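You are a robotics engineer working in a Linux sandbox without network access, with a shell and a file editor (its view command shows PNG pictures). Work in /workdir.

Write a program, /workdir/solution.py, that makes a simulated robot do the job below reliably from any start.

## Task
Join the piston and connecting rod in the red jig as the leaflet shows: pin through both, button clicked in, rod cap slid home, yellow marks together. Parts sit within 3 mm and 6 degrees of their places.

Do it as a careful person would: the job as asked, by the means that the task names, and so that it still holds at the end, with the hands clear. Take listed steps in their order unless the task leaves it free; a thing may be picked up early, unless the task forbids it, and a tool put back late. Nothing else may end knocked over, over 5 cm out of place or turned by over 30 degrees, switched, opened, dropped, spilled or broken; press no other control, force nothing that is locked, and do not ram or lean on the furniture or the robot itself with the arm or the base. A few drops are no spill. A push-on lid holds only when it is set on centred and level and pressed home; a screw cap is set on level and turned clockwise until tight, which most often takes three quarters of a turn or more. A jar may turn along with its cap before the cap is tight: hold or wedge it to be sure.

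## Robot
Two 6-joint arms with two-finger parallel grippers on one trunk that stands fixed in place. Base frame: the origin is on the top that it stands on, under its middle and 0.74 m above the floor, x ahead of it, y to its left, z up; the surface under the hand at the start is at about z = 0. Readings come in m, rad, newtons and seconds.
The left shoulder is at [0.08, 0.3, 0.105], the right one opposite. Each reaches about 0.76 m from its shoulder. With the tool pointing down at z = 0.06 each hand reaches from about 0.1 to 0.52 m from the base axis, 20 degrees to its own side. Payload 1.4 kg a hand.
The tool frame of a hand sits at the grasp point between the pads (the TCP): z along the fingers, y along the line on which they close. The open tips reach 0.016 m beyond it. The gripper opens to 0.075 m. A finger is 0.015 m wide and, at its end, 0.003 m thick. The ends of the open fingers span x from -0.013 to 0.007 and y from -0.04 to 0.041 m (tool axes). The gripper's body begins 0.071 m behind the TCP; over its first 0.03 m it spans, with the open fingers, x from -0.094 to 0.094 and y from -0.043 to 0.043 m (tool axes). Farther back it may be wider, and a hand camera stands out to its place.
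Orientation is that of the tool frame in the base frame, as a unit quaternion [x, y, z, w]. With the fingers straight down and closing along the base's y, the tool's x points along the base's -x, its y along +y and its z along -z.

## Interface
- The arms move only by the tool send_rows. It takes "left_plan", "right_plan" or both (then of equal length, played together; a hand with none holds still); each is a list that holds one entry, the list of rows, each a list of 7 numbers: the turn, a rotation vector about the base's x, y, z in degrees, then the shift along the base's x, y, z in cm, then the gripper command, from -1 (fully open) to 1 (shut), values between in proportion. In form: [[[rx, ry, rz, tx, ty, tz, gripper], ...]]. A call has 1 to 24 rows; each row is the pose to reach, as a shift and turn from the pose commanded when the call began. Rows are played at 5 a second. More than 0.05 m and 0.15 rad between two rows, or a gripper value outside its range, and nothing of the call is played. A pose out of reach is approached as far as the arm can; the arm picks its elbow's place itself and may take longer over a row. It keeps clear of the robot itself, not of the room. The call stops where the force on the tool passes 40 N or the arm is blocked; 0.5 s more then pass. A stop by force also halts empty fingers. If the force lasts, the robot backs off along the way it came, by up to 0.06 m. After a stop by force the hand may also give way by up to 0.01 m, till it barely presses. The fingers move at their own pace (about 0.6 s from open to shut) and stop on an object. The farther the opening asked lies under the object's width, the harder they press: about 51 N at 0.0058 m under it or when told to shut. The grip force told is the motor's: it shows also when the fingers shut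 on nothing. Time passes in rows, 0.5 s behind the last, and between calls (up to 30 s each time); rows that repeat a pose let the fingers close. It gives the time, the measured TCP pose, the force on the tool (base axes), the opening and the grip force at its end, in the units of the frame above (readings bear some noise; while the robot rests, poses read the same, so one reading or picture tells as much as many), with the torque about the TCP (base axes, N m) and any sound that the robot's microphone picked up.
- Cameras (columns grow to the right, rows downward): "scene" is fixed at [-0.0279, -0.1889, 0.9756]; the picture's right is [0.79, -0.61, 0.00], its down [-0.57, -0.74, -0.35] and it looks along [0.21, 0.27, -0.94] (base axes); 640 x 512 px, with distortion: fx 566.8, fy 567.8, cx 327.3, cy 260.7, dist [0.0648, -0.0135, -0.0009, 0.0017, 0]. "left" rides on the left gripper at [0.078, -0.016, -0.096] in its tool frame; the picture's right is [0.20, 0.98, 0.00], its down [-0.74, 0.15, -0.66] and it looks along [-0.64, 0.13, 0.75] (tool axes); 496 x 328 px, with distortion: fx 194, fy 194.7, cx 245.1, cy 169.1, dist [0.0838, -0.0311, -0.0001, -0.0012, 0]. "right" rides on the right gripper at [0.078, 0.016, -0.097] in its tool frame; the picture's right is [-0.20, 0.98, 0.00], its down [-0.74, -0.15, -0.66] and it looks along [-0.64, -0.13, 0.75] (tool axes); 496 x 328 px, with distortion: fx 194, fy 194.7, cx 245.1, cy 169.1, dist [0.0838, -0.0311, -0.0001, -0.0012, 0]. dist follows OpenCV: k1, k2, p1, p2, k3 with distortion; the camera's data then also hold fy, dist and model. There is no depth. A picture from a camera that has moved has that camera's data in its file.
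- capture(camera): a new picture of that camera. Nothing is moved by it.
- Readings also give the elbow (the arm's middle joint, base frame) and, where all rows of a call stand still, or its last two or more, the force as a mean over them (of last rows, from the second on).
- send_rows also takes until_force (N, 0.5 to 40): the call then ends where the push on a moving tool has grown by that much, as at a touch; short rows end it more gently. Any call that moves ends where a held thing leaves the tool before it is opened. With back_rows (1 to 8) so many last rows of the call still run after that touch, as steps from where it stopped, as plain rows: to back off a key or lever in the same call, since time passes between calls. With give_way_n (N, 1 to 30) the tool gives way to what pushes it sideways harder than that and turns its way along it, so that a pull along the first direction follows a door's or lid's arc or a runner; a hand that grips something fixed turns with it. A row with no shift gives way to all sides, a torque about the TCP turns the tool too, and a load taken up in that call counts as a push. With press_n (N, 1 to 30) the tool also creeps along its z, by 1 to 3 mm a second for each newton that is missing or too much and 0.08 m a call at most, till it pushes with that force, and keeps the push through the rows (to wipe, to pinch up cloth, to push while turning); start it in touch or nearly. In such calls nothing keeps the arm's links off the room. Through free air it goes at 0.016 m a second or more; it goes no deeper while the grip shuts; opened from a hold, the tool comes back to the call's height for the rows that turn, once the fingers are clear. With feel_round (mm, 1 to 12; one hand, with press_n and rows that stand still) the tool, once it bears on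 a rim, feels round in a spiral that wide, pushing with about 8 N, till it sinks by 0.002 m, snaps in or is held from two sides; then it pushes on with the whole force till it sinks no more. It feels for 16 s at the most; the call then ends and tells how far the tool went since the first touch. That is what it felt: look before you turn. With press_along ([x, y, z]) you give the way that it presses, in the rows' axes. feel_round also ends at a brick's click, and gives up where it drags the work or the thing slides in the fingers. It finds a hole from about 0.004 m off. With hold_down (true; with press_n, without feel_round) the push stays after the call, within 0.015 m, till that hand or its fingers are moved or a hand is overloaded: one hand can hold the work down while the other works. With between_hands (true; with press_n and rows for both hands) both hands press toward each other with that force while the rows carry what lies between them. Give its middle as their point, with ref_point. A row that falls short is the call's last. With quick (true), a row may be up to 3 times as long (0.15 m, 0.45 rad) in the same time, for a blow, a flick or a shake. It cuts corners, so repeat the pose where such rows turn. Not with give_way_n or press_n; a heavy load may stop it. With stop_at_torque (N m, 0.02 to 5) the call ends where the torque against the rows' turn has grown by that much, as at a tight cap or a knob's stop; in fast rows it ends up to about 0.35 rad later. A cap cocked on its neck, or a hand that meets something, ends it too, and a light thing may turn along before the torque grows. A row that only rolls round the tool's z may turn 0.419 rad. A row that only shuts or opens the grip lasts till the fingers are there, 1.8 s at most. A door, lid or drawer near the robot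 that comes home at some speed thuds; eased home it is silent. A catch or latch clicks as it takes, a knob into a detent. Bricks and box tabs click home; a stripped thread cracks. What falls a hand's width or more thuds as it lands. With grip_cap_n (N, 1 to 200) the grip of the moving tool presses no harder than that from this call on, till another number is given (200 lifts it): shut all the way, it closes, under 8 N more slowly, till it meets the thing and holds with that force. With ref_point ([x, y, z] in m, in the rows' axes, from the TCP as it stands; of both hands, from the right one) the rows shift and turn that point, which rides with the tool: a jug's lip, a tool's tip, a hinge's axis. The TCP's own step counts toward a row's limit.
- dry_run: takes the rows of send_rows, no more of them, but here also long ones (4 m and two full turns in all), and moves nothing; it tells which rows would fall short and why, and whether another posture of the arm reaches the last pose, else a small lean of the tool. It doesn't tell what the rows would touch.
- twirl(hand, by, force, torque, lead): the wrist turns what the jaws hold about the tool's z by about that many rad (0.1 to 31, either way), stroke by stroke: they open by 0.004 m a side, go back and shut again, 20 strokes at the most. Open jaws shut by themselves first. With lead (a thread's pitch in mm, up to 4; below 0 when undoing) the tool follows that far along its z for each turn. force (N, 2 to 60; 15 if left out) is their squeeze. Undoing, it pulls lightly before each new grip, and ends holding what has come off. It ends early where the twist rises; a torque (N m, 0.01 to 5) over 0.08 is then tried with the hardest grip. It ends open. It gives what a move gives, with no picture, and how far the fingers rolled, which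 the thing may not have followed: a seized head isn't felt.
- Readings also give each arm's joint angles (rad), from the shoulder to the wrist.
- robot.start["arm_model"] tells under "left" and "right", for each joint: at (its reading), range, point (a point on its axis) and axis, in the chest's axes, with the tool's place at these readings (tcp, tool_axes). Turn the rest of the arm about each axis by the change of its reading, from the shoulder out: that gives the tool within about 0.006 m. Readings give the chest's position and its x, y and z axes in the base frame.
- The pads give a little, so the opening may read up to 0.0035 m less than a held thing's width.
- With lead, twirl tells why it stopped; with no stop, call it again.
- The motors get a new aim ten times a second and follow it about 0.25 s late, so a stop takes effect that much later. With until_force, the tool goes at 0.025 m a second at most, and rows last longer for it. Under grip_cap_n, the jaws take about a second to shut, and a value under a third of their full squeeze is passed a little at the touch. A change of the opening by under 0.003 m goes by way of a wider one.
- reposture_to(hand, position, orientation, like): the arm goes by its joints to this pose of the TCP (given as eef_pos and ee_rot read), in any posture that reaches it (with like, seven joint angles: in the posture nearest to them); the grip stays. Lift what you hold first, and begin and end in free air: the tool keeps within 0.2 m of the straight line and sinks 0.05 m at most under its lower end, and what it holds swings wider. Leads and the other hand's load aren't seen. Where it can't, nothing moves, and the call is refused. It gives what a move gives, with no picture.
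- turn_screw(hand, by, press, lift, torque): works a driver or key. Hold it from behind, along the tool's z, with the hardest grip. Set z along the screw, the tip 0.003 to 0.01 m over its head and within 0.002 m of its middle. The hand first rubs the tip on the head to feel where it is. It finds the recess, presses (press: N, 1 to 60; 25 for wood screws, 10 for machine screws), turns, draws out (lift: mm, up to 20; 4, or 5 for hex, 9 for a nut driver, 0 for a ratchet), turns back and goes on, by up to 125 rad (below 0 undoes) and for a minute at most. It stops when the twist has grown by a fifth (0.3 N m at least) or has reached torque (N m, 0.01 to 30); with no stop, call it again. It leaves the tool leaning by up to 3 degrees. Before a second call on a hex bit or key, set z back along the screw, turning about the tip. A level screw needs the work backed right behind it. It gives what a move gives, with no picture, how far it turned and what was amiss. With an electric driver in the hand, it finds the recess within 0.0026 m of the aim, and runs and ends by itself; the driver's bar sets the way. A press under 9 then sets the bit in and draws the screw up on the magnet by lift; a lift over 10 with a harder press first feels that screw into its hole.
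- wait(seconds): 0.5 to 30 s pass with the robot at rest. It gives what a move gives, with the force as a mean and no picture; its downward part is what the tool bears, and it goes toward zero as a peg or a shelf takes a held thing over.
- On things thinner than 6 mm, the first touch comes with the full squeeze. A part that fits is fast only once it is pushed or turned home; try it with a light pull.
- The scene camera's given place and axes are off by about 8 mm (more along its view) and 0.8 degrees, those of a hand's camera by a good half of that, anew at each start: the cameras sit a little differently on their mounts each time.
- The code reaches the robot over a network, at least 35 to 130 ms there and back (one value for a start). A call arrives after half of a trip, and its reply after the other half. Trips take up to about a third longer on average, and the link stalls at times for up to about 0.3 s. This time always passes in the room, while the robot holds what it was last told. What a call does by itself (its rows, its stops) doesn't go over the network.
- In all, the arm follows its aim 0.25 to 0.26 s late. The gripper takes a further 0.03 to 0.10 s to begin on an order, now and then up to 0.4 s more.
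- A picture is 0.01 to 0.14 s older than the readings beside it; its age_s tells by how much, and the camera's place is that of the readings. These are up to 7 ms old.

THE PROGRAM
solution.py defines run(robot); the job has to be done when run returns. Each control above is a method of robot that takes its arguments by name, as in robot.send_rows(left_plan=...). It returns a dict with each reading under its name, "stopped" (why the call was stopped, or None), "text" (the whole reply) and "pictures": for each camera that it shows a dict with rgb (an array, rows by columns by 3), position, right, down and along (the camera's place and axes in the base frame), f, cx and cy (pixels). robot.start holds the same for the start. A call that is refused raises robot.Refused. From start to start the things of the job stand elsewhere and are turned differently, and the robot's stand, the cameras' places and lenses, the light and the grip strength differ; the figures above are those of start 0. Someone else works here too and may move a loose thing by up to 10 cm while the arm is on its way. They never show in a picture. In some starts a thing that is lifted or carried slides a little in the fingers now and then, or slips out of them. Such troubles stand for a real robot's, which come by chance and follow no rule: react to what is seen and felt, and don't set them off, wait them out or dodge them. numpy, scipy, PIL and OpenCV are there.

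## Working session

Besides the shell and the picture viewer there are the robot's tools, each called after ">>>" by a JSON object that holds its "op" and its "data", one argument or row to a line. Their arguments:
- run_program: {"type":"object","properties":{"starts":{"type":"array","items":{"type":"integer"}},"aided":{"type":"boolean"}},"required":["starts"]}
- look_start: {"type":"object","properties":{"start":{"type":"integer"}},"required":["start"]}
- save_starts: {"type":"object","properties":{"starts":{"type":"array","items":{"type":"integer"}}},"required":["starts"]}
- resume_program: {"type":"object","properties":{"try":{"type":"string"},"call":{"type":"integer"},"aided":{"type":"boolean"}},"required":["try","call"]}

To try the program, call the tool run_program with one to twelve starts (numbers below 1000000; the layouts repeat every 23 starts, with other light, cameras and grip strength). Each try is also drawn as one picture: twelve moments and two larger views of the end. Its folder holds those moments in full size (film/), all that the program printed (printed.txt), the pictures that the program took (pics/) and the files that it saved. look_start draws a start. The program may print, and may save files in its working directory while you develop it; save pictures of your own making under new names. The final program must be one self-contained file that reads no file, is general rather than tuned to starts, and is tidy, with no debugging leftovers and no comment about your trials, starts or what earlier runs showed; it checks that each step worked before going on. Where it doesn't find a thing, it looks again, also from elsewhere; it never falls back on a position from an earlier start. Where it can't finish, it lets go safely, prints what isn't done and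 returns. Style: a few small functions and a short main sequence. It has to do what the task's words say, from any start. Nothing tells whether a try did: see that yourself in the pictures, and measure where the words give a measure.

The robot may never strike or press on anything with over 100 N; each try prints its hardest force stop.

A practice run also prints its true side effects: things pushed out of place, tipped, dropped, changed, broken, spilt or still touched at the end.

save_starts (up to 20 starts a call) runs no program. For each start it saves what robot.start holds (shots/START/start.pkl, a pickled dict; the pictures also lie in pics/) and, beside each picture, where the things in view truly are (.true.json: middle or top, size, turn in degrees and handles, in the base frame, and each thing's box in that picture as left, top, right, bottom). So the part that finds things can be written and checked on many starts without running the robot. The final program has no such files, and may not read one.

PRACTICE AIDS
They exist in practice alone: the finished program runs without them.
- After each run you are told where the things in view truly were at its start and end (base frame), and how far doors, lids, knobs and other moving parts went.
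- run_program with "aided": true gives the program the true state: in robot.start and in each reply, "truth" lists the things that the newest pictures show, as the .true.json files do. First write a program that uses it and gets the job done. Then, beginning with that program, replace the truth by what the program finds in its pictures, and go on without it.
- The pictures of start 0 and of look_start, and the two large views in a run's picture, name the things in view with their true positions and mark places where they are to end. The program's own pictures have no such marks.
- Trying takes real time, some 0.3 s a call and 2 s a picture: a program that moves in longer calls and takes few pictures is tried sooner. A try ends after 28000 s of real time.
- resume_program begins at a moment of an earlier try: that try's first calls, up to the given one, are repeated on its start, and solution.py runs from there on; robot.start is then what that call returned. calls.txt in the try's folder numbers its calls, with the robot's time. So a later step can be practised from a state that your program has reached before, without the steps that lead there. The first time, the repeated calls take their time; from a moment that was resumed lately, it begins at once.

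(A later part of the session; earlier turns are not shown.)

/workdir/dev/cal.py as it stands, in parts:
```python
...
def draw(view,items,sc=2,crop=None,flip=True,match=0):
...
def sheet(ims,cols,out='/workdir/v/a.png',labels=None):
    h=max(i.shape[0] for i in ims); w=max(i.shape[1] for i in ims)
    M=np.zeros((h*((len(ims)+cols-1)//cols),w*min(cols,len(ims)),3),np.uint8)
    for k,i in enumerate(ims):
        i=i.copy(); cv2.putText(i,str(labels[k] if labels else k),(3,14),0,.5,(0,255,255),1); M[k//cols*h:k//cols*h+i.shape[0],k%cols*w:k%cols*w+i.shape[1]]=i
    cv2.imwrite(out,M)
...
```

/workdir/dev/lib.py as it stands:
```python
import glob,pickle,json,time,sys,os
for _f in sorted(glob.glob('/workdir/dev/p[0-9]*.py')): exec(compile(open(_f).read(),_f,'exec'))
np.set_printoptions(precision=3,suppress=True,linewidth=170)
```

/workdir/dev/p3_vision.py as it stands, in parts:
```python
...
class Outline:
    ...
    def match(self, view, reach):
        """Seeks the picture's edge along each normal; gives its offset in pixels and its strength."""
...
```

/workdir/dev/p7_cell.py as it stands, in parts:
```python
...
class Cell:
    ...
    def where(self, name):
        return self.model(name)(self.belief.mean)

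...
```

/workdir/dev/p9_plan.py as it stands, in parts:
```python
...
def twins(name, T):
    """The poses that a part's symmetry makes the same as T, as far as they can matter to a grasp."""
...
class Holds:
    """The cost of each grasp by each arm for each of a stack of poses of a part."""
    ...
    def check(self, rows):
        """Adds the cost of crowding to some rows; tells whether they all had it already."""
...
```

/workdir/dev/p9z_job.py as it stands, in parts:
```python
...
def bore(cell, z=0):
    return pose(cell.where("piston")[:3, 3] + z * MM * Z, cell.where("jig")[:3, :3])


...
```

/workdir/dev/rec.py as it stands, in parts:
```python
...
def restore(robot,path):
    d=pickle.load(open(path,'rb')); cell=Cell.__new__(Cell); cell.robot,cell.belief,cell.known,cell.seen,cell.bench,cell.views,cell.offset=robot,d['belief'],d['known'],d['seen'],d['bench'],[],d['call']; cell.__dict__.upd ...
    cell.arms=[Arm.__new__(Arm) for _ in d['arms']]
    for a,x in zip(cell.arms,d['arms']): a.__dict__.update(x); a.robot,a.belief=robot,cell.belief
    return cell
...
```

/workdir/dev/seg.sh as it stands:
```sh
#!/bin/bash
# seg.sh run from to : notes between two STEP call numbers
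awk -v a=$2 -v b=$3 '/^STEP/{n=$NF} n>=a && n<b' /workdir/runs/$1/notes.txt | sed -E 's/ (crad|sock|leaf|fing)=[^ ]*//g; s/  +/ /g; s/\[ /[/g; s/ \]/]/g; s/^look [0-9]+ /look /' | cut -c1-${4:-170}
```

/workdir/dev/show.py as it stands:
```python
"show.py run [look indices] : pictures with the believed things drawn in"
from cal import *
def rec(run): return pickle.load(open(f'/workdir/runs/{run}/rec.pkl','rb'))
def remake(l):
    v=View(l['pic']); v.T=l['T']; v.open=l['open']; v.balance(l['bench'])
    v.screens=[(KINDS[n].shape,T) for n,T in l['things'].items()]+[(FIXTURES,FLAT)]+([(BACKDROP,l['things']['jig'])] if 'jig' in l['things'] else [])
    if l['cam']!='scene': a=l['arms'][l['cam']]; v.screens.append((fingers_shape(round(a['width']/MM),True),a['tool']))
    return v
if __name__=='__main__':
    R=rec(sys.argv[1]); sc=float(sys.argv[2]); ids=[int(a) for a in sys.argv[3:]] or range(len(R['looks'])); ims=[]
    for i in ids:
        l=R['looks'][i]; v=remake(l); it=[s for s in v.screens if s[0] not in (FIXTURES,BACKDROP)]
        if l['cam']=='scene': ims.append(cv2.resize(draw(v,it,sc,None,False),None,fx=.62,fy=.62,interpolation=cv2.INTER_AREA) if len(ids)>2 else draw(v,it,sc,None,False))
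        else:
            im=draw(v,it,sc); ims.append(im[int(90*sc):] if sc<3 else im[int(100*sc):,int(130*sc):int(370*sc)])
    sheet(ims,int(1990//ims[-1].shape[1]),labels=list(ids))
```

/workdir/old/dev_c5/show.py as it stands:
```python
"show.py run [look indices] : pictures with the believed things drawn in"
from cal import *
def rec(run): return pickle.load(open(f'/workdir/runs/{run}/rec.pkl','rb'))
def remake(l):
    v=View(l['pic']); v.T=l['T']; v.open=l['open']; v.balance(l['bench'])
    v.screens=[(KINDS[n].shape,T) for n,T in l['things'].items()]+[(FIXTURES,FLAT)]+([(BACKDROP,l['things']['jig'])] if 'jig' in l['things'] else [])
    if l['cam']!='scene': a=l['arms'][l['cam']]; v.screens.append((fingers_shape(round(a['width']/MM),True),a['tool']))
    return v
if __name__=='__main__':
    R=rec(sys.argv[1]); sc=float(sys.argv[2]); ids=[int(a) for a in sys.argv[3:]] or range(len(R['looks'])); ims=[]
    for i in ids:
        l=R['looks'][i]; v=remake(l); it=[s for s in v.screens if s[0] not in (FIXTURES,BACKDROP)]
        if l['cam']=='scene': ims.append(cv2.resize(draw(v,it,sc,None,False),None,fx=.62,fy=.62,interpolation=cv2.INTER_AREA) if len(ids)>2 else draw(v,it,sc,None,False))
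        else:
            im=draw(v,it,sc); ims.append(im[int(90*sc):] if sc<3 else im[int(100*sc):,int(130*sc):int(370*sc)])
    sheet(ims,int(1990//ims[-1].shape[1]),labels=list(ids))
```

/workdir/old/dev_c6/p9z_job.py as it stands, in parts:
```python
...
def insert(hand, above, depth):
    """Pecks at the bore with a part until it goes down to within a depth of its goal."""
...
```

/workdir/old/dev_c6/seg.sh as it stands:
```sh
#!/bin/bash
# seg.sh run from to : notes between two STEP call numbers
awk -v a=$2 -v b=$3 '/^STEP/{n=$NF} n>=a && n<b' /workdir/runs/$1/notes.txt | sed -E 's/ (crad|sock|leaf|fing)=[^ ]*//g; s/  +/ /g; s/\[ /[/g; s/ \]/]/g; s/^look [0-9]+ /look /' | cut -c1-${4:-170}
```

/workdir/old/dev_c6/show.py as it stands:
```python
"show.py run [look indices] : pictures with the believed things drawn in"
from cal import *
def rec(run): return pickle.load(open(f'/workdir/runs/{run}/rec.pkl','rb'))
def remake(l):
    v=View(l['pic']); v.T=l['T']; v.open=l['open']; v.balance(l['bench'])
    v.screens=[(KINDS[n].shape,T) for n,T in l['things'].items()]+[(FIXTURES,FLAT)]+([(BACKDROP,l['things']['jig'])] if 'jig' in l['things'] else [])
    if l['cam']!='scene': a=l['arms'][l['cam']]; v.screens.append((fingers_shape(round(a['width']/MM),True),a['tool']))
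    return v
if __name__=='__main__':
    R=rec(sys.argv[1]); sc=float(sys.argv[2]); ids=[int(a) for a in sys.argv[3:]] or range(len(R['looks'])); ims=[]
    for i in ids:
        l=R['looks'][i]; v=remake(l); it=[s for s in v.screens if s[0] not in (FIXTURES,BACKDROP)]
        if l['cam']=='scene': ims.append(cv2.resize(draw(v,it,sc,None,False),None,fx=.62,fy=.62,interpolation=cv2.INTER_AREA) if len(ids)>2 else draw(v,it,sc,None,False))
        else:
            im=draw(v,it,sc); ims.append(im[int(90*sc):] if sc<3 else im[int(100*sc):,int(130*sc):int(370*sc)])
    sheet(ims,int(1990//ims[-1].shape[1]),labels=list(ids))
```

```bash
cd /workdir; for s in 2 5 21 7; do r=runs/019_start$s; echo == $r; awk '/^STEP lay_cap/{p=1} /^STEP (retire)/{p=0} p' $r/notes.txt | grep -v '^look' | awk '/arrive/{q=1} q' | sed -E 's/  +/ /g; s/\[ /[/g; s/after.*cap \[/after cap [/; s/rod\[.*cap/cap/; s/F\[.*\]//' | cut -c1-110 | head -34; done
```

```text
== runs/019_start2
 arrive() c253 at [0.2 -2.7 50.3] [-0.9 -0. 0.3]  w9.6 
 go((0,0,12),None) c254 at [-1.2 1.2 12.1] [-0.4 0.1 -0.1]  w9.6 
 line_up((0,0,12),1) c256 at [-0.6 0.4 12.4] [-0.3 -0.3 0.2]  w9.6 
 go((0,0,-4),(0,0,0)) c257 at [2.7 -2.5 0.7] [-0.4 -0.7 0.3]  w9.6 
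 let_go(0.051000000000000004,) c259 at [0. 0. 0.] [-0. -0. -0.]  w29.6 
after cap [158.3 -3.3 51.2] [0. -0.1 0.6] cap[205. -1. 3.]t5
STEP slide_cap call 261
take cap right lean 0 open 30 c261 cap [0.19 -0.115 0.051] tilt 0 | true off [-12. -0. -4.] tilt 5
 width 11.7 in hand [-1.1 0. -0.3 0. 1.7 0. ]
 go((37,0,3),(0,0,1)) c269 at [37.6 2.6 3. ] [-0.1 0.2 -0.5]  w9.9 
 line_up((37,0,3),0.7) c274 at [36.6 1.2 2.8] [1. 0.3 0.4]  w9.6 
 go((35,0,-1),(0,0,-0.5)) c275 at [37.2 1.3 -0.2] [0.5 -0.2 0.2]  w9.6 
 go((23,0,-1),(-1.5,0.0,-1)) c276 at [28.4 0.8 0. ] [0.2 -0.6 0.5]  w9.6 
 go((23,4,-1),(-1.5,1.5,-1)) c277 at [28.7 2.5 -0.1] [-0.1 -1.2 0.4]  w9.6 
 go((23,-4,-1),(-1.5,-1.5,-1)) c278 at [22.2 -0.2 0.3] [0.6 0.4 -0.3]  w9.6 
 go((-3,0,0),(-2,0,0)) c279 at [-2.3 1.5 0.5] [0.2 0.4 -0.3]  w9.6 
 press((-8,0,-1),) c281 at [-0.9 2.9 0.9] [0.3 0.3 -0.7]  w9.6 
 press((-14,0,-1),) c283 at [-0.7 2.5 0.9] [0.3 0.2 -0.6]  w9.4 
 let_go(0.051000000000000004,) c286 at [0. 0. 0.] [-0. -0. -0.]  w29.4 
after cap [112.4 0.5 50.9] [0.1 0.3 0.8] cap[158. 3. 0.]t0
== runs/019_start5
 arrive() c356 at [2.2 -0.9 53.5] [-3.5 2.7 0.7]  w10.0 
 go((0,0,12),None) c357 at [-0.6 -1.3 14. ] [-0.2 0.3 0.2]  w9.9 
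 line_up((0,0,12),1) c359 at [0. -0. 13.9] [0.3 0.2 0.2]  w9.9 
 go((0,0,-4),(0,0,0)) c360 at [1.5 -0.8 3.7] [0. -0.2 0.1]  w9.7 
 go((0,0,12),None) c361 at [0.3 -0.8 9.9] [-0.1 0. 0.2]  w9.7 
 line_up((0,0,12),1) c366 at [-0. -0.1 10. ] [0.1 0.1 -0.4]  w9.7 
 go((0,0,-4),(0,0,0)) c367 at [0.5 -1.7 3.3] [-0.1 0. 0.3]  w9.7 
 go((0,2,12),None) c368 at [-2.3 -0.6 13.5] [0.1 0.1 0.5]  w9.7 
 line_up((0,2,12),1) c373 at [-0.3 1.8 12.8] [1.2 -0.8 -0.4]  w9.7 
 go((0,2,-4),(0,0,0)) c374 at [-0.3 1.8 -1. ] [0.7 -0.2 -0. ]  w9.7 
 let_go(0.051000000000000004,) c376 at [0. 0. 0.] [-0. -0. -0.]  w29.5 
after cap [154.4 0.1 50.9] [0.2 0.2 1.3] cap[201. -0. 0.]t0
STEP slide_cap call 378
take cap left lean 0 open 30 c378 cap [0.244 0.038 0.051] tilt 0 | true off [-11. -1. -1.] tilt 0
 width 9.2 in hand [1.8 0. 4.5 0. 12.6 0. ]
 go((37,0,3),(0,0,1)) c391 at [36.3 3.7 7.5] [1.6 -0.8 0.5]  w9.2 
 line_up((37,0,3),0.7) c396 at [36.6 0.9 3.2] [0.5 -0.9 0.6]  w9.2 
 go((35,0,-1),(0,0,-0.5)) c397 at [34.3 1.2 -0.8] [0.6 0.1 -0.2]  w9.2 
 go((23,0,-1),(-1.5,0.0,-1)) c398 at [20.1 -0.3 -0.6] [0.5 0.2 -0.3]  w9.2 
 go((-3,0,0),(-2,0,0)) c399 at [-3.6 -0.6 0.1] [0.1 -0.4 0.2]  w9.2 
 press((-8,0,-1),) c401 at [-3.5 -0.3 -0.4] [0.2 -0.5 0.3]  w9.2 
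 press((-14,0,-1),) c403 at [-3.5 -0.3 -0.7] [0.2 -0.5 0.3]  w9.2 
 let_go(0.051000000000000004,) c406 at [0. 0. 0.] [-0. 0. -0.]  w30.1 
after cap [112.1 -0.2 51.1] [0.1 0.1 0.3] cap[158. -0. 0.]t0
STEP slide_cap call 408
take cap left lean 10 open 30 c408 cap [0.244 0.08 0.051] tilt 0 | true off [-11. -2. -1.] tilt 0
 width 9.5 in hand [1.1 0. 0.9 0. -4.8 0. ]
 go((-3,0,0),(-2,0,0)) c417 at [-1.7 0.1 -0.2] [0.6 -0.4 -0.1]  w9.3 
 press((-8,0,-1),) c419 at [-1.1 -0.5 -0.4] [0.4 -0.5 -0.1]  w9.3 
 press((-14,0,-1),) c421 at [-1.5 0.1 -0.7] [0.4 -0.5 -0. ]  w9.3 
 let_go(0.051000000000000004,) c424 at [0. 0. 0.] [-0. -0. -0.]  w29.3 
after cap [112.1 -0.6 51. ] [0. 0.2 0.2] cap[158. -1. 0.]t0
== runs/019_start21
 arrive() c206 at [1.1 -0.9 49.8] [-0.3 -0.1 -1. ]  w9.9 
 go((0,0,12),None) c207 at [1.1 0.8 12.6] [-0.1 -0. -0.5]  w9.9 
 line_up((0,0,12),1) c211 at [0.9 0.3 12.6] [-0.1 0.2 -0.5]  w9.9 
 go((0,0,-4),(0,0,0)) c212 at [1.3 -1.6 1.4] [-0.3 0. -0.1]  w9.9 
 let_go(0.051000000000000004,) c214 at [0. 0. 0.] [-0. -0. -0.]  w29.6 
after cap [156.4 -2.6 51. ] [-0.2 0.1 -0.3] cap[203. 0. 3.]t5
STEP slide_cap call 217
take cap left lean 0 open 30 c217 cap [0.276 0.198 0.051] tilt 0 | true off [1. -3. -4.] tilt 5
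 width 12.0 in hand [0.6 0. -0. 0. 1.1 0. ]
 go((37,0,3),(0,0,1)) c225 at [39.2 0.9 2.1] [-0.2 0.2 -0.7]  w12.0 
 line_up((37,0,3),0.7) c229 at [36.9 -0.3 2.9] [-0.5 0.8 -0.5]  w11.8 
 go((35,0,-1),(0,0,-0.5)) c230 at [36.4 0.2 0.3] [-0.1 0.2 -0.4]  w11.8 
 go((23,0,-1),(-1.5,0.0,-1)) c231 at [28.7 0.9 0. ] [-0. -1. -0.2]  w11.8 
 go((23,4,-1),(-1.5,1.5,-1)) c232 at [29. 1.6 0.5] [-0.3 -1.3 -0.2]  w11.8 
 go((23,-4,-1),(-1.5,-1.5,-1)) c233 at [22.1 -0.7 0.2] [0.3 0.4 -0.3]  w11.8 
 go((-3,0,0),(-2,0,0)) c234 at [-2.1 1.3 0.5] [0. 0.4 -0.3]  w11.8 
 press((-8,0,-1),) c236 at [-1. 1.8 0.7] [-0. 0.4 -0.4]  w11.8 
 press((-14,0,-1),) c238 at [-2. 1.3 0.8] [-0. 0.5 -0.2]  w11.8 
 let_go(0.051000000000000004,) c241 at [0. 0. 0.] [-0. -0. -0.]  w29.8 
after cap [112.1 0.6 50.8] [0.1 0.1 0.2] cap[158. 3. 0.]t0
== runs/019_start7
 arrive() c325 at [1.6 2.5 53. ] [0.7 0.2 -0.7]  w9.3 
 go((0,0,12),None) c326 at [-0.6 0.6 16.5] [0.3 0.4 -0.4]  w9.3 
 line_up((0,0,12),1) c329 at [0.1 -0.2 13. ] [-0.1 -0. 0.2]  w9.3 
 go((0,0,-4),(0,0,0)) c330 at [1.4 -0.6 3.8] [-0.2 -0.1 0. ]  w9.2 
 go((0,0,12),None) c331 at [0.1 0.4 13.7] [-0.1 0.1 0.1]  w9.2 
 line_up((0,0,12),1) c336 at [0.2 0. 9.4] [-0.4 -0.5 0.5]  w9.2 
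 go((0,0,-4),(0,0,0)) c337 at [2.6 -1. 3.4] [-0.1 0. 0.4]  w9.2 
 go((0,2,12),None) c338 at [-2. -1.1 13.1] [-0. 0.4 0.4]  w9.2 
 line_up((0,2,12),1) c342 at [-0.1 2.5 11.3] [0.9 -0.4 0.4]  w9.2 
 go((0,2,-4),(0,0,0)) c343 at [0.3 2.1 -1.5] [0.5 -0.3 0.4]  w9.2 
 let_go(0.051000000000000004,) c345 at [0. 0. 0.] [-0. 0. -0.]  w30.1 
after cap [151.8 -0.3 50.7] [0.3 -0.4 1.9] cap[197. -4. 0.]t0
STEP slide_cap call 347
take cap left lean 0 open 30 c347 cap [0.241 0.046 0.051] tilt 0 | true off [-14. 4. -1.] tilt 0
 width 10.0 in hand [0.6 0. 2.5 0. 4.3 0. ]
 go((37,0,3),(0,0,1)) c356 at [37.3 1.1 2.5] [-0.2 -0.1 -0.4]  w10.0 
 line_up((37,0,3),0.7) c358 at [37.1 -0.2 2.1] [-0.5 0. 0.1]  w10.0 
 go((35,0,-1),(0,0,-0.5)) c359 at [36.4 0.8 -0.6] [0.4 -0. 0.2]  w10.0 
 go((23,0,-1),(-1.5,0.0,-1)) c360 at [26.1 -0.1 -0.9] [0.6 -0.1 -0.4]  w9.9 
 go((-3,0,0),(-2,0,0)) c361 at [-2.2 -0.3 -0.1] [0.2 0.2 -0.2]  w9.7 
 press((-8,0,-1),) c363 at [-2.3 -0.5 -0.5] [0.2 0.4 -0.3]  w9.7 
 press((-14,0,-1),) c365 at [-1.9 0. -0.4] [0.4 0.3 -0.4]  w9.7 
 let_go(0.051000000000000004,) c368 at [0. 0. 0.] [-0. -0. -0.]  w29.7 
after cap [112.1 -0.2 50.8] [0. 0.1 -0.3] cap[158. -3. 0.]t0
```

```bash
cd /workdir/dev; export OMP_NUM_THREADS=1; ./seg.sh 019_start4 20 75 130 | head -40; python - <<'EOF'
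from t10 import *
R=rec('019_start4')
for i,(k,kw,r) in enumerate(R['calls']):
    if 44<=i<=70 and k=='send_rows' and 'left_plan' in kw: print(i,len(kw['left_plan'][0]),np.round(r['left_eef_pos'],3),r['left_gripper_width'],r['left_gripper_force'],r['left_contact_force'],(r['stopped'] or '')[:20])
EOF
```

```text
STEP seat_piston call 52
look right c54 jig=0.51/0.7/2 pist=0.54/1.0/0
take piston left lean 7 open 62 c54 piston [0.145 0.138 0.038] tilt 37 | true off [-9. -5. 0.] tilt 38
look left c58 jig=0.67/0.7/1 rod=0.65/0.6/0 pist=0.58/1.0/1 cap=0.64/0.8/2
PRINT Setback: the fingers missed the piston.
after c65: 
STEP seat_piston call 65
look left c68 jig=0.57/0.7/1 pist=0.58/1.0/4
take piston left lean 7 open 62 c68 piston [0.145 0.138 0.038] tilt 37 | true off [-8. -5. 0.] tilt 38
look left c71 jig=0.66/0.7/0 rod=0.64/0.6/0 pist=0.57/1.0/1 cap=0.63/0.9/0
PRINT Setback: the fingers missed the piston.
after c76: 
56 24 [0.25  0.321 0.173] 0.075 0.1 [-0.6, 1.1, 3.1] 
57 19 [0.153 0.141 0.112] 0.075 0.1 [1.8, -0.5, 3.1] 
59 5 [0.152 0.138 0.1  ] 0.062 0.1 [2.8, -3.9, 3.9] 
60 9 [0.152 0.138 0.064] 0.062 0.0 [-0.1, -0.4, 3.1] 
61 5 [0.154 0.137 0.066] 0.062 0.1 [0.1, -2.1, -0.1] 
62 5 [0.152 0.136 0.068] 0.062 0.0 [0.5, -3.5, -0.5] 
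63 5 [0.152 0.136 0.068] 0.0487 52.5 [0.7, -1.0, 0.7] 
64 5 [0.152 0.136 0.068] 0.0617 0.1 [-0.3, 0.0, -0.7] 
65 8 [0.152 0.137 0.117] 0.0617 0.1 [-1.0, -0.3, -4.4] 
66 24 [0.205 0.166 0.11 ] 0.0746 0.0 [-0.1, -1.1, 1.8] 
67 4 [0.195 0.163 0.108] 0.0746 0.1 [0.0, -0.9, 1.9] 
69 24 [0.189 0.131 0.143] 0.0746 0.1 [1.5, 0.3, -2.9] 
70 8 [0.152 0.139 0.115] 0.0746 0.1 [5.2, -3.3, 3.3] 
```

```bash
cd /workdir/dev; export OMP_NUM_THREADS=1; ./seg.sh 019_start1 130 150 130 | head; ls ../runs/019_start1/cp*; cat > /tmp/d1.py <<'EOF'
import sys; sys.path.insert(0,'/workdir/dev')
from rec import *
class Rb: Refused=ValueError
import glob
f=sorted(glob.glob('/workdir/runs/019_start1/cp_*.pkl'),key=lambda s:int(s.split('_')[-1][:-4]))[-2]
cell=restore(Rb(),f); T=cell.where('pin'); print(f,T, cell.known)
h=Holds(cell,'pin',twins('pin',T)); print(np.isfinite(h.costs).sum(1),h.costs.min(1)); h.check(range(2)); print(np.isfinite(h.costs).sum(1),h.costs.min(1))
h=Holds(cell,'pin',twins('pin',bore(cell,30))); print(np.isfinite(h.costs).sum(1),h.costs.min(1))
print({n:cell.where(n)[:3,3] for n in cell.known})
EOF
python /tmp/d1.py
```

```text
../runs/019_start1/cp_0.pkl
../runs/019_start1/cp_101.pkl
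../runs/019_start1/cp_124.pkl
../runs/019_start1/cp_152.pkl
../runs/019_start1/cp_155.pkl
../runs/019_start1/cp_157.pkl
../runs/019_start1/cp_159.pkl
../runs/019_start1/cp_164.pkl
../runs/019_start1/cp_166.pkl
../runs/019_start1/cp_168.pkl
../runs/019_start1/cp_170.pkl
../runs/019_start1/cp_21.pkl
../runs/019_start1/cp_50.pkl
/workdir/runs/019_start1/cp_168.pkl [[ 0.     0.012  1.     0.335]
 [ 0.004  1.    -0.012  0.026]
 [-1.     0.004  0.     0.009]
 [ 0.     0.     0.     1.   ]] ['jig', 'cradle', 'sockets', 'leaflet', 'rod', 'cap', 'button', 'pin', 'piston']
[20 21] [0.073 0.044]
[14 10] [0.073 0.347]
[26 17 22 11 11 33 27 14 29 26 17 22 11 11 33 27 14 29] [0.287 0.216 0.216 0.216 0.216 0.27  0.95  1.315 1.006 0.287 0.216 0.216 0.216 0.216 0.27  0.95  1.315 1.006]
{'jig': array([0.254, 0.108, 0.   ]), 'cradle': array([ 0.282,  0.328, -0.   ]), 'sockets': array([ 0.24 , -0.249, -0.   ]), 'leaflet': array([0.449, 0.018, 0.   ]), 'rod': array([0.255, 0.135, 0.051]), 'cap': array([ 0.316, -0.251,  0.007]), 'button': array([ 0.255, -0.326,  0.011]), 'pin': array([0.335, 0.026, 0.009]), 'piston': array([0.255, 0.135, 0.051])}
```

```bash
cd /workdir/dev; export OMP_NUM_THREADS=1; f(){ sed -E 's/ (crad|sock|leaf|fing|jig)=[^ ]*//g; s/  +/ /g; s/\[ /[/g' | cut -c1-150; }; grep -B4 -A1 'missed the rod' ../runs/019_start5/notes.txt | f; echo; grep -B4 -A1 -E 'not under|out of reach' ../runs/019_start2/notes.txt | f; for s in 2 5 7 13 20 21; do echo $s $(grep STEP ../runs/019_start$s/notes.txt | awk '{printf "%s:%s ",$2,$4}'); done
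```

```text
STEP lay_rod call 96
look 32 left c98 rod=0.47/0.9/5 cap=0.59/0.5/1
take rod left lean 0 open 40 c98 rod [0.35 0.013 0.009] tilt 0 | true off [-11. -0. -1.] tilt 0
look 33 left c100 rod=0.49/0.8/1 cap=0.60/0.7/1
PRINT Setback: the fingers missed the rod.
after c106: piston [-26.1 -0.2 51.5] [-2.8 2.2 -0.2] 
--
after c127: piston [-26.1 -0.2 51.5] [-2.8 2.2 -0.2] rod [19.3 -0.1 51.1] [0. -0.4 0.3] rod[128. -0. -2.]t0
STEP slide_rod call 127
take rod left lean 0 open 40 c127 rod [0.244 0.11 0.052] tilt 0 | true off [-11. -1. -0.] tilt 0
look 40 left c129 rod=0.55/0.9/0
PRINT Setback: the fingers missed the rod.
after c134: piston [-26.1 -0.2 51.5] [-2.8 2.2 -0.2] rod [19.2 -0.1 51.1] [-0.2 -0.4 0.3] rod[128. -0. -2.]t0

look 37 scene c107 pist=0.54/1.0/0 cap=0.52/1.0/4 pin=0.71/1.0/1
look 38 right c109 butt=0.83/0.4/1
look 39 right c111 butt=0.69/0.6/0
confirm True c111 rod [0.327 -0.106 0.009] tilt 0 | true off [-12. -1. -1.] tilt 0
PRINT Setback: the rod is not under the hand.
after c111: piston [-26.6 -0.2 51.1] [-0.2 -0.1 -0.3] 
--
STEP lay_cap call 228
look 69 left c231 pist=0.68/0.5/1 cap=0.55/1.0/3 butt=0.73/0.2/0 rod=0.58/0.7/1
take cap right lean 10 open 30 c231 cap [0.106 -0.057 0.009] tilt 0 | true off [-11. 1. -1.] tilt 0
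look 70 right c236 cap=0.58/1.0/1 rod=0.41/0.8/3
PRINT Setback: the right arm was held up: out of reach.
after c240: piston [-27.4 -0.1 51.2] [-0.1 -0.1 -0.2] rod [-26.4 0.3 50.8] [-0.1 -0.1 -0. ] pin [-27.4 -0.1 51.2] [-0.1 -0.1 -0.2] button [-26.5 0.2 8
2 survey:0 find_parts:18 seat_piston:60 lay_rod:91 lay_rod:111 slide_rod:132 insert_pin:162 push_pin:190 insert_button:203 lay_cap:228 lay_cap:240 slide_cap:261 retire:292
5 survey:0 find_parts:18 seat_piston:60 lay_rod:96 lay_rod:106 slide_rod:127 slide_rod:134 slide_rod:177 insert_pin:209 insert_button:258 lay_cap:314 lay_cap:340 slide_cap:378 slide_cap:408 retire:426
7 survey:0 find_parts:17 seat_piston:145 lay_rod:202 slide_rod:224 insert_pin:251 insert_button:279 push_button:302 lay_cap:312 slide_cap:347 retire:370
13 survey:0 find_parts:18 seat_piston:45 lay_rod:79 slide_rod:103 insert_pin:127 insert_button:170 push_button:194 lay_cap:204 lay_cap:221 lay_cap:240 slide_cap:269 retire:293
20 survey:0 find_parts:18 seat_piston:43 lay_rod:78 slide_rod:99 insert_pin:125 insert_button:153 push_button:179 lay_cap:190 lay_cap:214 slide_cap:245 retire:269
21 survey:0 find_parts:22 seat_piston:49 lay_rod:84 slide_rod:105 insert_pin:131 insert_button:155 push_button:181 lay_cap:191 slide_cap:217 retire:243
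```

```bash
cd /workdir/dev; export OMP_NUM_THREADS=1; python - <<'EOF'
from t10 import *
for run,arm,a,b in (('019_start5','left',101,105),('019_start5','left',130,133),('019_start2','right',237,240)):
    R=rec(run)
    for i,(k,kw,r) in enumerate(R['calls']):
        if a<=i<=b and k!='capture': print(i,k,np.round(r[arm+'_eef_pos'],3),r[arm+'_gripper_width'],r[arm+'_gripper_force'],r[arm+'_joint angles'],[(x,str(y)[:200]) for x,y in r.items() if 'reach' in x])
    print()
for run in ('019_start5','019_start7','019_start13','019_start2','019_start21'):
    R=rec(run); print(run,[ (len(kw[a+'_plan'][0]),kw[a+'_plan'][0][-1][6],r[a+'_gripper_width']) for k,kw,r in R['calls'] for a in('left','right') if a+'_plan' in kw and r[a+'_gripper_force']>30 and len(kw[a+'_plan'][0])==5][:0])
EOF
grep -h width ../runs/01[89]*/notes.txt | awk '{print int($2+0.5)}' | sort -n | uniq -c | tr '\n' ';'; ./seg.sh 019_start7 17 145 110 | grep -v '^look' | head -30;  ./seg.sh 019_start2 91 111 130
```

```text
101 send_rows [ 0.356 -0.005  0.062] 0.0398 0.0 [0.885, 0.679, 0.0, 1.162, 1.236, 1.588, -0.841] []
102 send_rows [ 0.358 -0.004  0.027] 0.0398 0.1 [0.88, 0.695, 0.0, 1.274, 1.11, 1.59, -0.841] []
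103 send_rows [ 0.358 -0.005  0.024] 0.0398 0.1 [0.881, 0.703, 0.0, 1.276, 1.1, 1.592, -0.836] []
104 send_rows [ 0.358 -0.005  0.024] 0.0249 57.4 [0.883, 0.702, 0.0, 1.274, 1.105, 1.593, -0.836] []
105 send_rows [ 0.358 -0.005  0.025] 0.0398 0.0 [0.883, 0.702, 0.0, 1.274, 1.105, 1.593, -0.838] []

130 send_rows [0.253 0.095 0.1  ] 0.04 0.1 [0.916, 0.12, 0.0, 1.791, 1.18, 1.581, -0.653] []
131 send_rows [0.255 0.094 0.064] 0.04 0.0 [0.915, 0.155, 0.0, 1.899, 1.038, 1.583, -0.654] []
132 send_rows [0.254 0.095 0.064] 0.025 58.2 [0.915, 0.155, 0.0, 1.897, 1.047, 1.581, -0.653] []
133 send_rows [0.254 0.095 0.065] 0.0399 0.0 [0.915, 0.154, 0.0, 1.897, 1.049, 1.581, -0.653] []

237 send_rows [ 0.115 -0.042  0.057] 0.0299 0.0 [1.403, -0.044, 0.0, 2.122, 0.901, 1.436, -0.869] []
238 send_rows [ 0.115 -0.042  0.032] 0.0299 0.1 [1.403, -0.01, 0.0, 2.194, 0.794, 1.436, -0.874] [('right hand out of reach, approached as far as the arm can', "row 6 (row 6: the arm would meet the robot's body; short by 0.004 m and 0.0 rad)")]
239 reposture_to [ 0.115 -0.042  0.032] 0.0299 0.0 [1.403, -0.01, 0.0, 2.196, 0.794, 1.436, -0.873] []
240 send_rows [ 0.116 -0.044  0.083] 0.0299 0.1 [1.4, -0.082, 0.0, 2.054, 0.995, 1.436, -0.876] []

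019_start5 []
019_start7 []
019_start13 []
019_start2 []
019_start21 []
      2 9;     14 10;     13 11;     14 12;     14 18;     16 21;     29 22;      3 23;     25 44;STEP find_parts call 17
confirm True c24 rod [0.347 0.112 0.009] tilt 1 | true off [-14. 6. -1.] tilt 0
confirm True c29 piston [0.345 0.431 0.037] tilt 1 | true off [-19. 6. -1.] tilt 1
confirm True c35 cap [0.249 -0.25 0.008] tilt 1 | true off [-8. 6. -2.] tilt 0
confirm True c39 button [0.173 0.104 0.008] tilt 1 | true off [-14. 2. -0.] tilt 3
confirm False c41 pin [0.301 0.084 0.01] tilt 90 | true off [257. 155. -14.] tilt 0
confirm False c43 pin [0.314 0.161 0.024] tilt 0 | true off [270. 232. -0.] tilt 0
confirm False c48 pin [-0.343 0.244 0.01] tilt 90 | true off [-387. 315. -14.] tilt 0
confirm False c58 pin [0.243 -0.242 0.024] tilt 0 | true off [199. -171. -0.] tilt 0
confirm False c65 pin [0.018 0.379 0.009] tilt 90 | true off [-26. 450. -15.] tilt 0
confirm False c80 pin [0.024 0.222 0.01] tilt 90 | true off [-20. 293. -14.] tilt 0
confirm False c90 pin [0.224 -0.166 0.024] tilt 0 | true off [180. -95. -0.] tilt 0
confirm False c103 pin [0.018 0.379 0.009] tilt 90 | true off [-26. 450. -15.] tilt 0
confirm False c106 pin [0.224 -0.166 0.024] tilt 0 | true off [180. -95. -0.] tilt 0
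confirm False c109 pin [0.019 0.264 0.01] tilt 90 | true off [-25. 335. -14.] tilt 0
confirm False c117 pin [0.024 0.222 0.01] tilt 90 | true off [-20. 293. -14.] tilt 0
confirm False c124 pin [-0.019 0.383 0.011] tilt 90 | true off [-63. 454. -13.] tilt 0
after c145: 
STEP lay_rod call 91
look left c94 jig=0.70/0.2/2 rod=0.62/0.9/1 pist=0.58/0.5/0
take rod right lean 0 open 40 c94 rod [0.337 -0.01 0.008] tilt 0 | true off [-11. -1. -2.] tilt 0
look right c98 jig=0.55/0.2/0 rod=0.01/1.0/0 butt=0.76/1.0/0
look right c100 jig=0.63/0.7/0 rod=0.02/0.9/0 pist=0.54/0.6/0 cap=0.37/0.5/4 butt=0.57/1.0/0
look right c102 jig=0.71/0.8/1 rod=0.01/0.9/0 pist=0.45/0.6/0 butt=0.73/1.0/0
relocate rod c102
look right c104 jig=0.67/0.6/0 pist=0.57/0.3/0 cap=0.57/0.2/1 butt=0.69/1.0/0
confirm False c104 rod [0.337 -0.01 0.01] tilt 0 | true off [-2. 95. 0.] tilt 0
look scene c107 jig=0.75/0.9/0 pist=0.54/1.0/0 cap=0.52/1.0/4 pin=0.71/1.0/1
look right c109 butt=0.83/0.4/1
look right c111 butt=0.69/0.6/0
confirm True c111 rod [0.327 -0.106 0.009] tilt 0 | true off [-12. -1. -1.] tilt 0
PRINT Setback: the rod is not under the hand.
after c111: piston [-26.6 -0.2 51.1] [-0.2 -0.1 -0.3] 
```

```bash
cd /workdir/dev; export OMP_NUM_THREADS=1; python - <<'EOF'
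from t10 import *
R=rec('019_start7'); ims=[]; lab=[]
for c,p in ((65,(.018,.379,.009)),(80,(.024,.222,.01)),(90,(.224,-.166,.024)),(58,(.243,-.242,.024)),(124,(-.019,.383,.011))):
    L=[l for l in R['looks'] if l['call']<=c][-2:]
    for l in L:
        v=remake(l); ims.append(draw(v,[(FIXTURES,FLAT)],3,(np.array(p),60))); lab.append(l['call'])
sheet(ims,5,labels=lab)
EOF
grep -E 'confirm.* pin' ../runs/019_start7/notes.txt | tail -3
```

```text
confirm False c117 pin [0.024 0.222 0.01 ] tilt 90 | true off [-20. 293. -14.] tilt 0
confirm False c124 pin [-0.019  0.383  0.011] tilt 90 | true off [-63. 454. -13.] tilt 0
confirm True c256 pin [ 0.032 -0.071  0.025] tilt 0 | true off [-12.  -0.   1.] tilt 0
```

View /workdir/v/a.png

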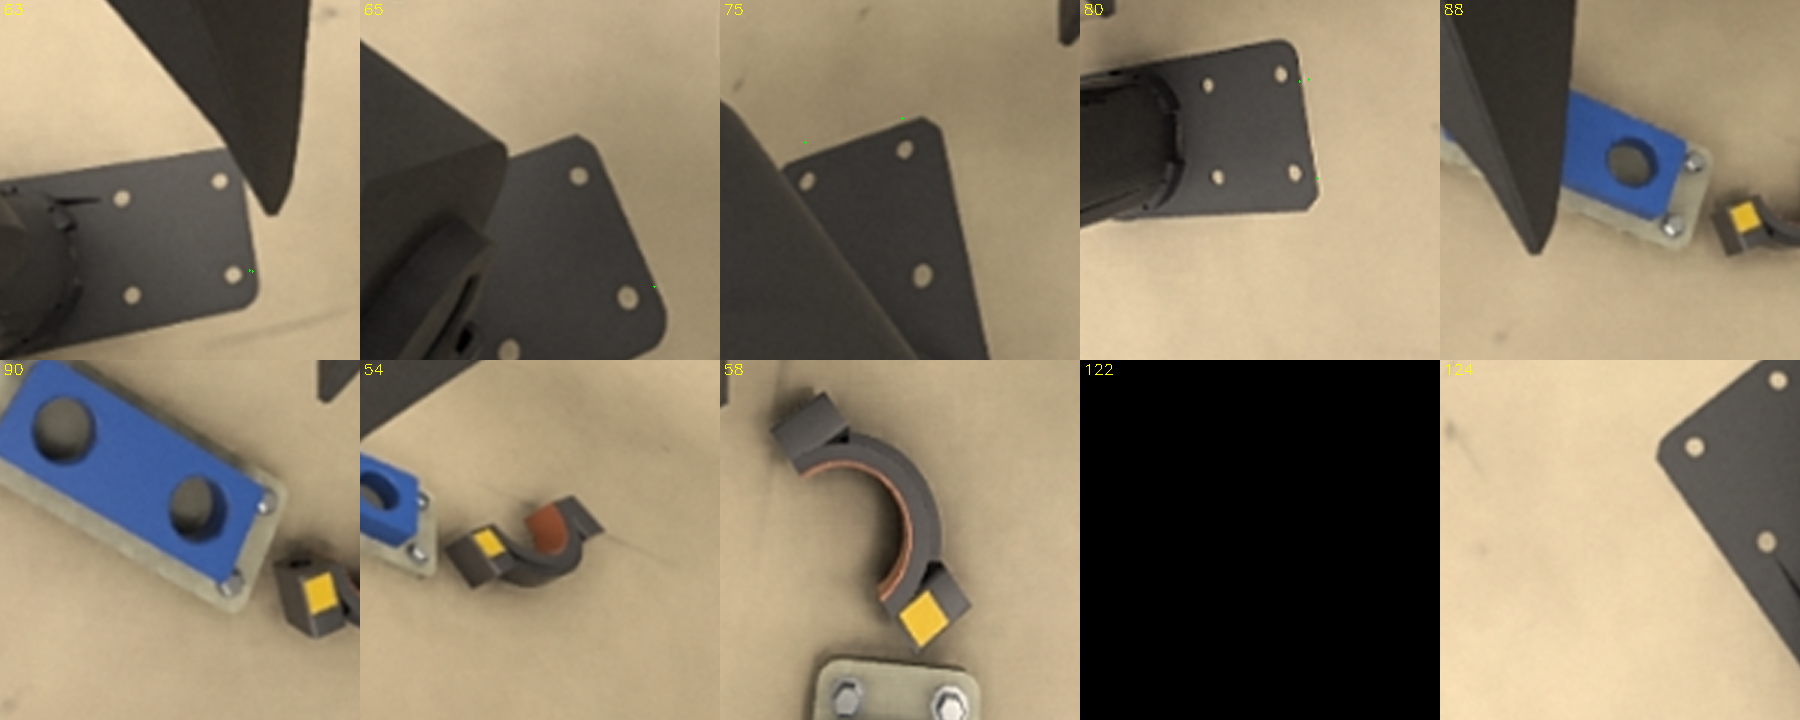

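```bash
cd /workdir/dev; ./seg.sh 019_start5 60 314 135 | grep -v '^look' | sed -E 's/F\[.*\]//; s/w[0-9.]+ $//' | awk 'NR>3' | grep -v -E 'let_go|take|width|arrive|None\)'
```

```text
 line_up((0,0,32),1.2) c82 at [0.4 -0.2 32.] [0.1 -0.2 -0.3]  
 line_up((0,0,13),0.8) c86 at [-0.3 0.4 13.6] [-0.2 0.3 -0.3]  
 go((0,0,-4),(0,0,0)) c87 at [0.2 -3.1 2.4] [-0.5 0.2 -0.3]  
 go((-4,0,-2),(-1,0,-2)) c88 at [-2.1 -2.4 2.6] [-0.4 0.1 -0.]  
after c96: piston [-26.1 -0.1 51.5] [-2.9 2.3 -0.2] 
STEP lay_rod call 96
PRINT Setback: the fingers missed the rod.
after c106: piston [-26.1 -0.2 51.5] [-2.8 2.2 -0.2] 
STEP lay_rod call 106
 line_up((0,0,12),1) c122 at [0.6 0.6 11.2] [0.4 0.1 -0.2]  
 go((0,0,-4),(0,0,0)) c123 at [-0.1 0.3 0.5] [0.2 0. 0.]  
after c127: piston [-26.1 -0.2 51.5] [-2.8 2.2 -0.2] rod [19.3 -0.1 51.1] [0. -0.4 0.3] rod[128. -0. -2.]t0
STEP slide_rod call 127
PRINT Setback: the fingers missed the rod.
after c134: piston [-26.1 -0.2 51.5] [-2.8 2.2 -0.2] rod [19.2 -0.1 51.1] [-0.2 -0.4 0.3] rod[128. -0. -2.]t0
STEP slide_rod call 134
 go((33,0,0),array([-2.5,0.,0.])) c141 at [31.6 -1.8 -0.1] [-0.1 0.3 0.7]  
 line_up((33,0,0),1,0.06,array([-2.5,0.,0.])) c146 at [30.6 -2.4 -0.2] [-0.3 0.4 0.7]  
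 go((12,0,0),array([-2.5,0.,0.])) c147 at [25.7 -2.2 -1.4] [-0.9 -3. -0.3]  
 line_up((12,0,0),0.8,0.06,array([-2.5,0.,0.])) c152 at [28.4 -0.7 -3.7] [-0.3 -3.7 -1.]  
 go((-5,0,0),array([-2.5,0.,0.])) c153 at [27.2 -0.8 -2.8] [-0.7 -7.4 -1.3]  
 go((12,0,0),array([-2.5,0.,0.])) c155 at [28.2 0.4 -5.3] [-0.8 -4. -0.8]  
 line_up((12,0,0),0.8,0.06,array([-2.5,0.,0.])) c160 at [28.4 0.3 -3.9] [-0.5 -3.9 -1.]  
 go((-5,0,0),array([-2.5,0.,0.])) c161 at [27.2 0.2 -2.5] [-0.4 -7.5 -2.]  
 go((12,0,0),array([-2.5,0.,0.])) c163 at [28.3 1. -5.1] [-0.8 -4. -1.2]  
 line_up((12,0,0),0.8,0.06,array([-2.5,0.,0.])) c168 at [28.6 0.7 -4.3] [-0.7 -3.9 -1.5]  
 go((-5,0,0),array([-2.5,0.,0.])) c169 at [27.7 0.7 -3.5] [-0.8 -7.8 -1.3]  
 go((45,0,0),array([2.5,-0.,-0.])) c171 at [51.6 3.8 -3.8] [-0. -2.3 -0.8]  
after c177: piston [-28.3 -0.4 51.5] [-0.2 0.3 -0.] rod [21.7 0.6 51.2] [-0.1 -0.5 -0.] rod[131. -0. -0.]t0
STEP slide_rod call 177
 go((33,0,0),array([-2.5,0.,0.])) c187 at [29.5 -0.1 1.2] [0.1 0.9 0.1]  
 line_up((33,0,0),1,0.06,array([-2.5,0.,0.])) c192 at [29.4 0.5 1.1] [0.3 0.7 -0.]  
 go((12,0,0),array([-2.5,0.,0.])) c193 at [7.4 -0.1 1.5] [0.5 1.1 0.3]  
 line_up((12,0,0),0.8,0.06,array([-2.5,0.,0.])) c198 at [7.4 0.9 1.7] [0.4 0.9 -0.]  
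 go((-5,0,0),array([-2.5,0.,0.])) c199 at [-1.3 1.4 -0.4] [-0. -0.2 -0.2]  
after c209: piston [-28.1 -0.3 51.5] [-0.1 0.1 -0.1] rod [-27.7 -0.1 51.1] [-0. -0.2 -0.2] rod[82. -0. -1.]t0
STEP insert_pin call 209
set_down lean 0 at [0.134 -0.003 0.024] tilt 0
 go((0,0,6),) c224 at [0.1 -0.2 6.9] [-0.1 -0. -0.1]  
 go((0,0,-2),(0,0,-1)) c225 at [1.7 0.1 -0.9] [0. -0.3 0.]  
relocate pin c227
confirm True c231 pin [0.133 -0.005 0.025] tilt 0 | true off [-12. -1. 1.] tilt 0
 line_up((0,0,28),0.8) c251 at [0.6 -0.4 28.2] [-0.5 0.1 0.3]  
 go((0,0,-4),(0,0,0)) c252 at [1.5 -0.4 -1.2] [0. -0.3 -0.1]  
after c258: piston [-27.9 -0.3 51.6] [-0.1 0.1 -0.] rod [-27.3 -0.2 51.] [0. -0.1 -0.2] pin [-27.9 -0.3 51.6] [-0.1 0.1 -0.] rod[83. -0
STEP insert_button call 258
set_down lean 35 at [0.084 -0.088 0.013] tilt 105
 go((0,0,6),) c281 at [0.3 -0.9 6.2] [0.2 0.1 0.2]  
 go((0,0,-2),(0,0,-1)) c282 at [-0.9 -0.2 -0.4] [0. 0.4 -0.1]  
relocate button c284
confirm True c288 button [0.111 -0.09 0.007] tilt 0 | true off [-11. -0. -1.] tilt 0
 line_up((0,0,10),0.8) c306 at [0.1 0.1 11.3] [-0.4 0.6 -0.5]  
 go((0,0,-4),(0,0,0)) c307 at [1.8 0.1 -0.5] [0.7 -0.5 -0.3]  
 press((0,0,-7),) c309 at [2. -0. -1.3] [0.5 -0.4 -0.4]  w21.1 SNAP
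after c314: piston [-27.9 -0.3 51.6] [-0.2 0. 0.] rod [-27.2 -0.2 51.] [0. -0.1 -0.1] pin [-27.9 -0.3 51.6] [-0.2 0. 0.] button [-26.9 
```

```bash
cd /workdir/dev; export OMP_NUM_THREADS=1; cat > /tmp/d2.py <<'EOF'
import sys; sys.path.insert(0,'/workdir/dev')
from t10 import *
import re
for s in (2,5,7,13,20,21):
    run=f'019_start{s}'; R=rec(run); M={m['call']:m for m in R['moves']}
    for line in open(f'/workdir/runs/{run}/notes.txt'):
        g=re.match(r'  go\(\((-?[\d.]+),(-?[\d.]+),-4\),\(0,0,0\)\) c(\d+) at (\[.*?\])',line)
        if g:
            m=M[int(g[3])]; i=R['moves'].index(m) if 0 else [x['call'] for x in R['moves']].index(m['call']); p=R['moves'][i-1]
            print(s,g[3],m['arm'][0],re.sub(' +',' ',g[4]),'want',((m['goal']-m['q0'])*1000).round().astype(int),'err',((m['q']-m['goal'])*1000).round().astype(int),'rev',(m['heading']!=p['heading']).astype(int))
EOF
python /tmp/d2.py
```

```text
2 83 l [ 0.7 -0.6 0.3] want [  5  14  61 -73   5  -5] err [  3  -4 -11  13   2   2] rev [0 1 0 0 1 0]
2 127 r [-0.4 0.9 -0.2] want [  1  17  46 -54  -1  -2] err [ -1  -2 -13  10   1  -2] rev [0 0 0 1 0 0]
2 184 r [ 1.7 1.1 -0.3] want [   0  -20  150 -139    2    9] err [ 0 -8 -3  8  7 -3] rev [0 0 0 0 0 1]
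2 224 l [0.6 0.3 0.3] want [ -8   6  52 -60 -10  -1] err [  3   2 -16  16   4   1] rev [0 1 0 0 0 0]
2 257 r [ 2.7 -2.5 0.7] want [  2   4  63 -74   2   5] err [  2  -4 -17  33   2  -3] rev [0 0 0 1 0 0]
5 87 l [ 0.2 -3.1 2.4] want [ -2   5  66 -76  -4   4] err [  4  -5 -20  29  -4   0] rev [1 0 0 1 1 0]
5 123 l [-0.1 0.3 0.5] want [ -3  14  48 -58  -6   1] err [  0  -2 -12  10   2   1] rev [0 1 0 1 0 0]
5 252 l [ 1.5 -0.4 -1.2] want [  -2  -17  138 -129   -1   -7] err [ 2 -2 -9  9 -5  2] rev [0 0 0 0 0 0]
5 307 l [ 1.8 0.1 -0.5] want [ -5  -6  64 -69  -5   4] err [  5 -15  -4   3  -2   3] rev [0 0 0 0 0 1]
5 360 r [ 1.5 -0.8 3.7] want [ -1  15  49 -58  -3   3] err [  1  -8 -20  31  -1  -1] rev [0 0 0 0 1 0]
5 367 r [ 0.5 -1.7 3.3] want [ -1  10  42 -51  -2  -7] err [  2  -6 -15  21  -4  -2] rev [0 1 1 1 1 0]
5 374 r [-0.3 1.8 -1. ] want [-13   4  62 -73 -27 -19] err [ 7 -3 -7  7 11  6] rev [0 0 1 1 1 0]
7 186 l [ 0.7 -0.2 8.6] want [ -2  10  62 -69  -1  -4] err [ -3 -18 -36  44  -1  -3] rev [1 1 0 0 0 0]
7 193 l [-0.8 -1.1 0.5] want [ -5  12  58 -63   0   8] err [  5  -7 -10  15   0   0] rev [0 1 1 1 0 1]
7 219 l [-0.3 0.4 -0.1] want [  1  14  53 -69  -3   4] err [ -1  -1 -15  17   2  -2] rev [0 0 0 1 0 0]
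7 274 l [ 0.6 0.1 -2.9] want [  -3  -16  138 -127   -1    3] err [  4 -10   0   0   0   1] rev [0 1 0 0 0 1]
7 296 l [ 1.1 0. -0.1] want [ -7   6  54 -61  -8   5] err [  8  -1 -15  15   3  -1] rev [0 0 0 0 0 0]
7 330 r [ 1.4 -0.6 3.8] want [  1   8  57 -65   2   4] err [ -2  -8 -20  30   3  -2] rev [0 0 0 0 1 0]
7 337 r [ 2.6 -1. 3.4] want [  1  -3  58 -64   2  10] err [ -2 -15  -6  17  -2  -4] rev [0 0 1 1 0 1]
7 343 r [ 0.3 2.1 -1.5] want [ -7   8  51 -57 -18   2] err [ 4 -1 -6  6  4  0] rev [0 0 1 1 1 1]
13 71 l [0.5 0.5 1.4] want [ -4   3  67 -70  -8   0] err [  2   1 -16  16   3   1] rev [0 1 0 0 1 0]
13 99 r [ 0.2 -0.7 -0.2] want [  0  15  52 -63   0  -5] err [ 2 -8 -8 13  3  6] rev [0 0 0 0 0 0]
13 165 r [ 1.5 -1.1 0.5] want [   4    4  123 -127    1   -5] err [  1  -3 -10  18   3   1] rev [0 1 0 0 0 1]
13 188 r [ 1.2 -0.6 1. ] want [  5   7  48 -53   4  -8] err [ -2  -5 -14  21  -1   0] rev [0 0 0 0 0 1]
13 259 r [ 0.2 -2. 4.6] want [  6   9  59 -70   3  -1] err [ -1  -8 -32  47  -2   0] rev [0 0 0 0 0 0]
13 262 r [ 0.7 -2. 4.1] want [  0  18  55 -68  -3  -2] err [  0  -3 -29  41   0   0] rev [0 1 1 1 1 1]
13 265 r [-0.2 2.4 -0.4] want [ -2  10  59 -70  -2   1] err [  1   3 -14  12   0   1] rev [0 0 1 1 0 0]
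20 64 r [ 0.2 -0.6 8.9] want [  2   8  61 -73   4   2] err [  4 -16 -36  47  -1   1] rev [1 0 0 0 1 1]
20 69 r [-1.4 -2. 0.4] want [ -1  10  56 -64  -2   1] err [ 2 -7 -8 17 -1 -2] rev [0 0 1 1 1 0]
20 95 r [-0.6 -0.6 -0.2] want [  0  13  50 -59   1   6] err [  0 -10  -2   8   0  -1] rev [0 0 0 0 0 0]
20 146 r [ 1.6 -0.2 -4.1] want [  -7    1  124 -127   -7    3] err [  3  15 -13  12   7   4] rev [0 0 0 0 1 1]
20 173 r [-0. -1.4 2.2] want [ -4  12  41 -48  -6  -6] err [  1 -11 -12  21   6   4] rev [1 0 0 0 1 0]
20 236 r [ 1.1 -0.9 3.1] want [ -4  10  45 -58 -10   4] err [  0  -4 -21  26   4   1] rev [0 1 0 0 1 1]
20 241 r [0.3 0.7 0.9] want [ -3   4  59 -72   1   8] err [  0   0 -14  17  -2   0] rev [0 1 1 0 0 1]
21 68 l [1.6 0.5 8.7] want [  2  13  55 -70   6  10] err [  0 -17 -28  40  -3   4] rev [0 0 0 0 1 1]
21 75 l [-0.4 0.2 1. ] want [ -2  11  47 -66   1   5] err [ -1   2 -19  26  -3   4] rev [0 1 1 0 0 0]
21 101 l [ 1.2 -0.2 -0.1] want [ -1  12  51 -69  -3  -1] err [  2  -3 -11  19   0   4] rev [0 0 0 0 0 0]
21 151 l [ 1. -0.1 -4. ] want [   6    5  122 -127    5   -5] err [-1 -4  5 -6 -1  2] rev [0 0 0 1 1 1]
21 175 l [0.5 0.2 0.5] want [ -6  10  45 -50 -14 -11] err [  2  -5 -12  15  -1   6] rev [0 0 0 0 1 1]
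21 212 l [ 1.3 -1.6 1.4] want [ -6  15  53 -70  -3   3] err [  4  -8 -14  27  -2   1] rev [0 0 0 0 1 0]
```

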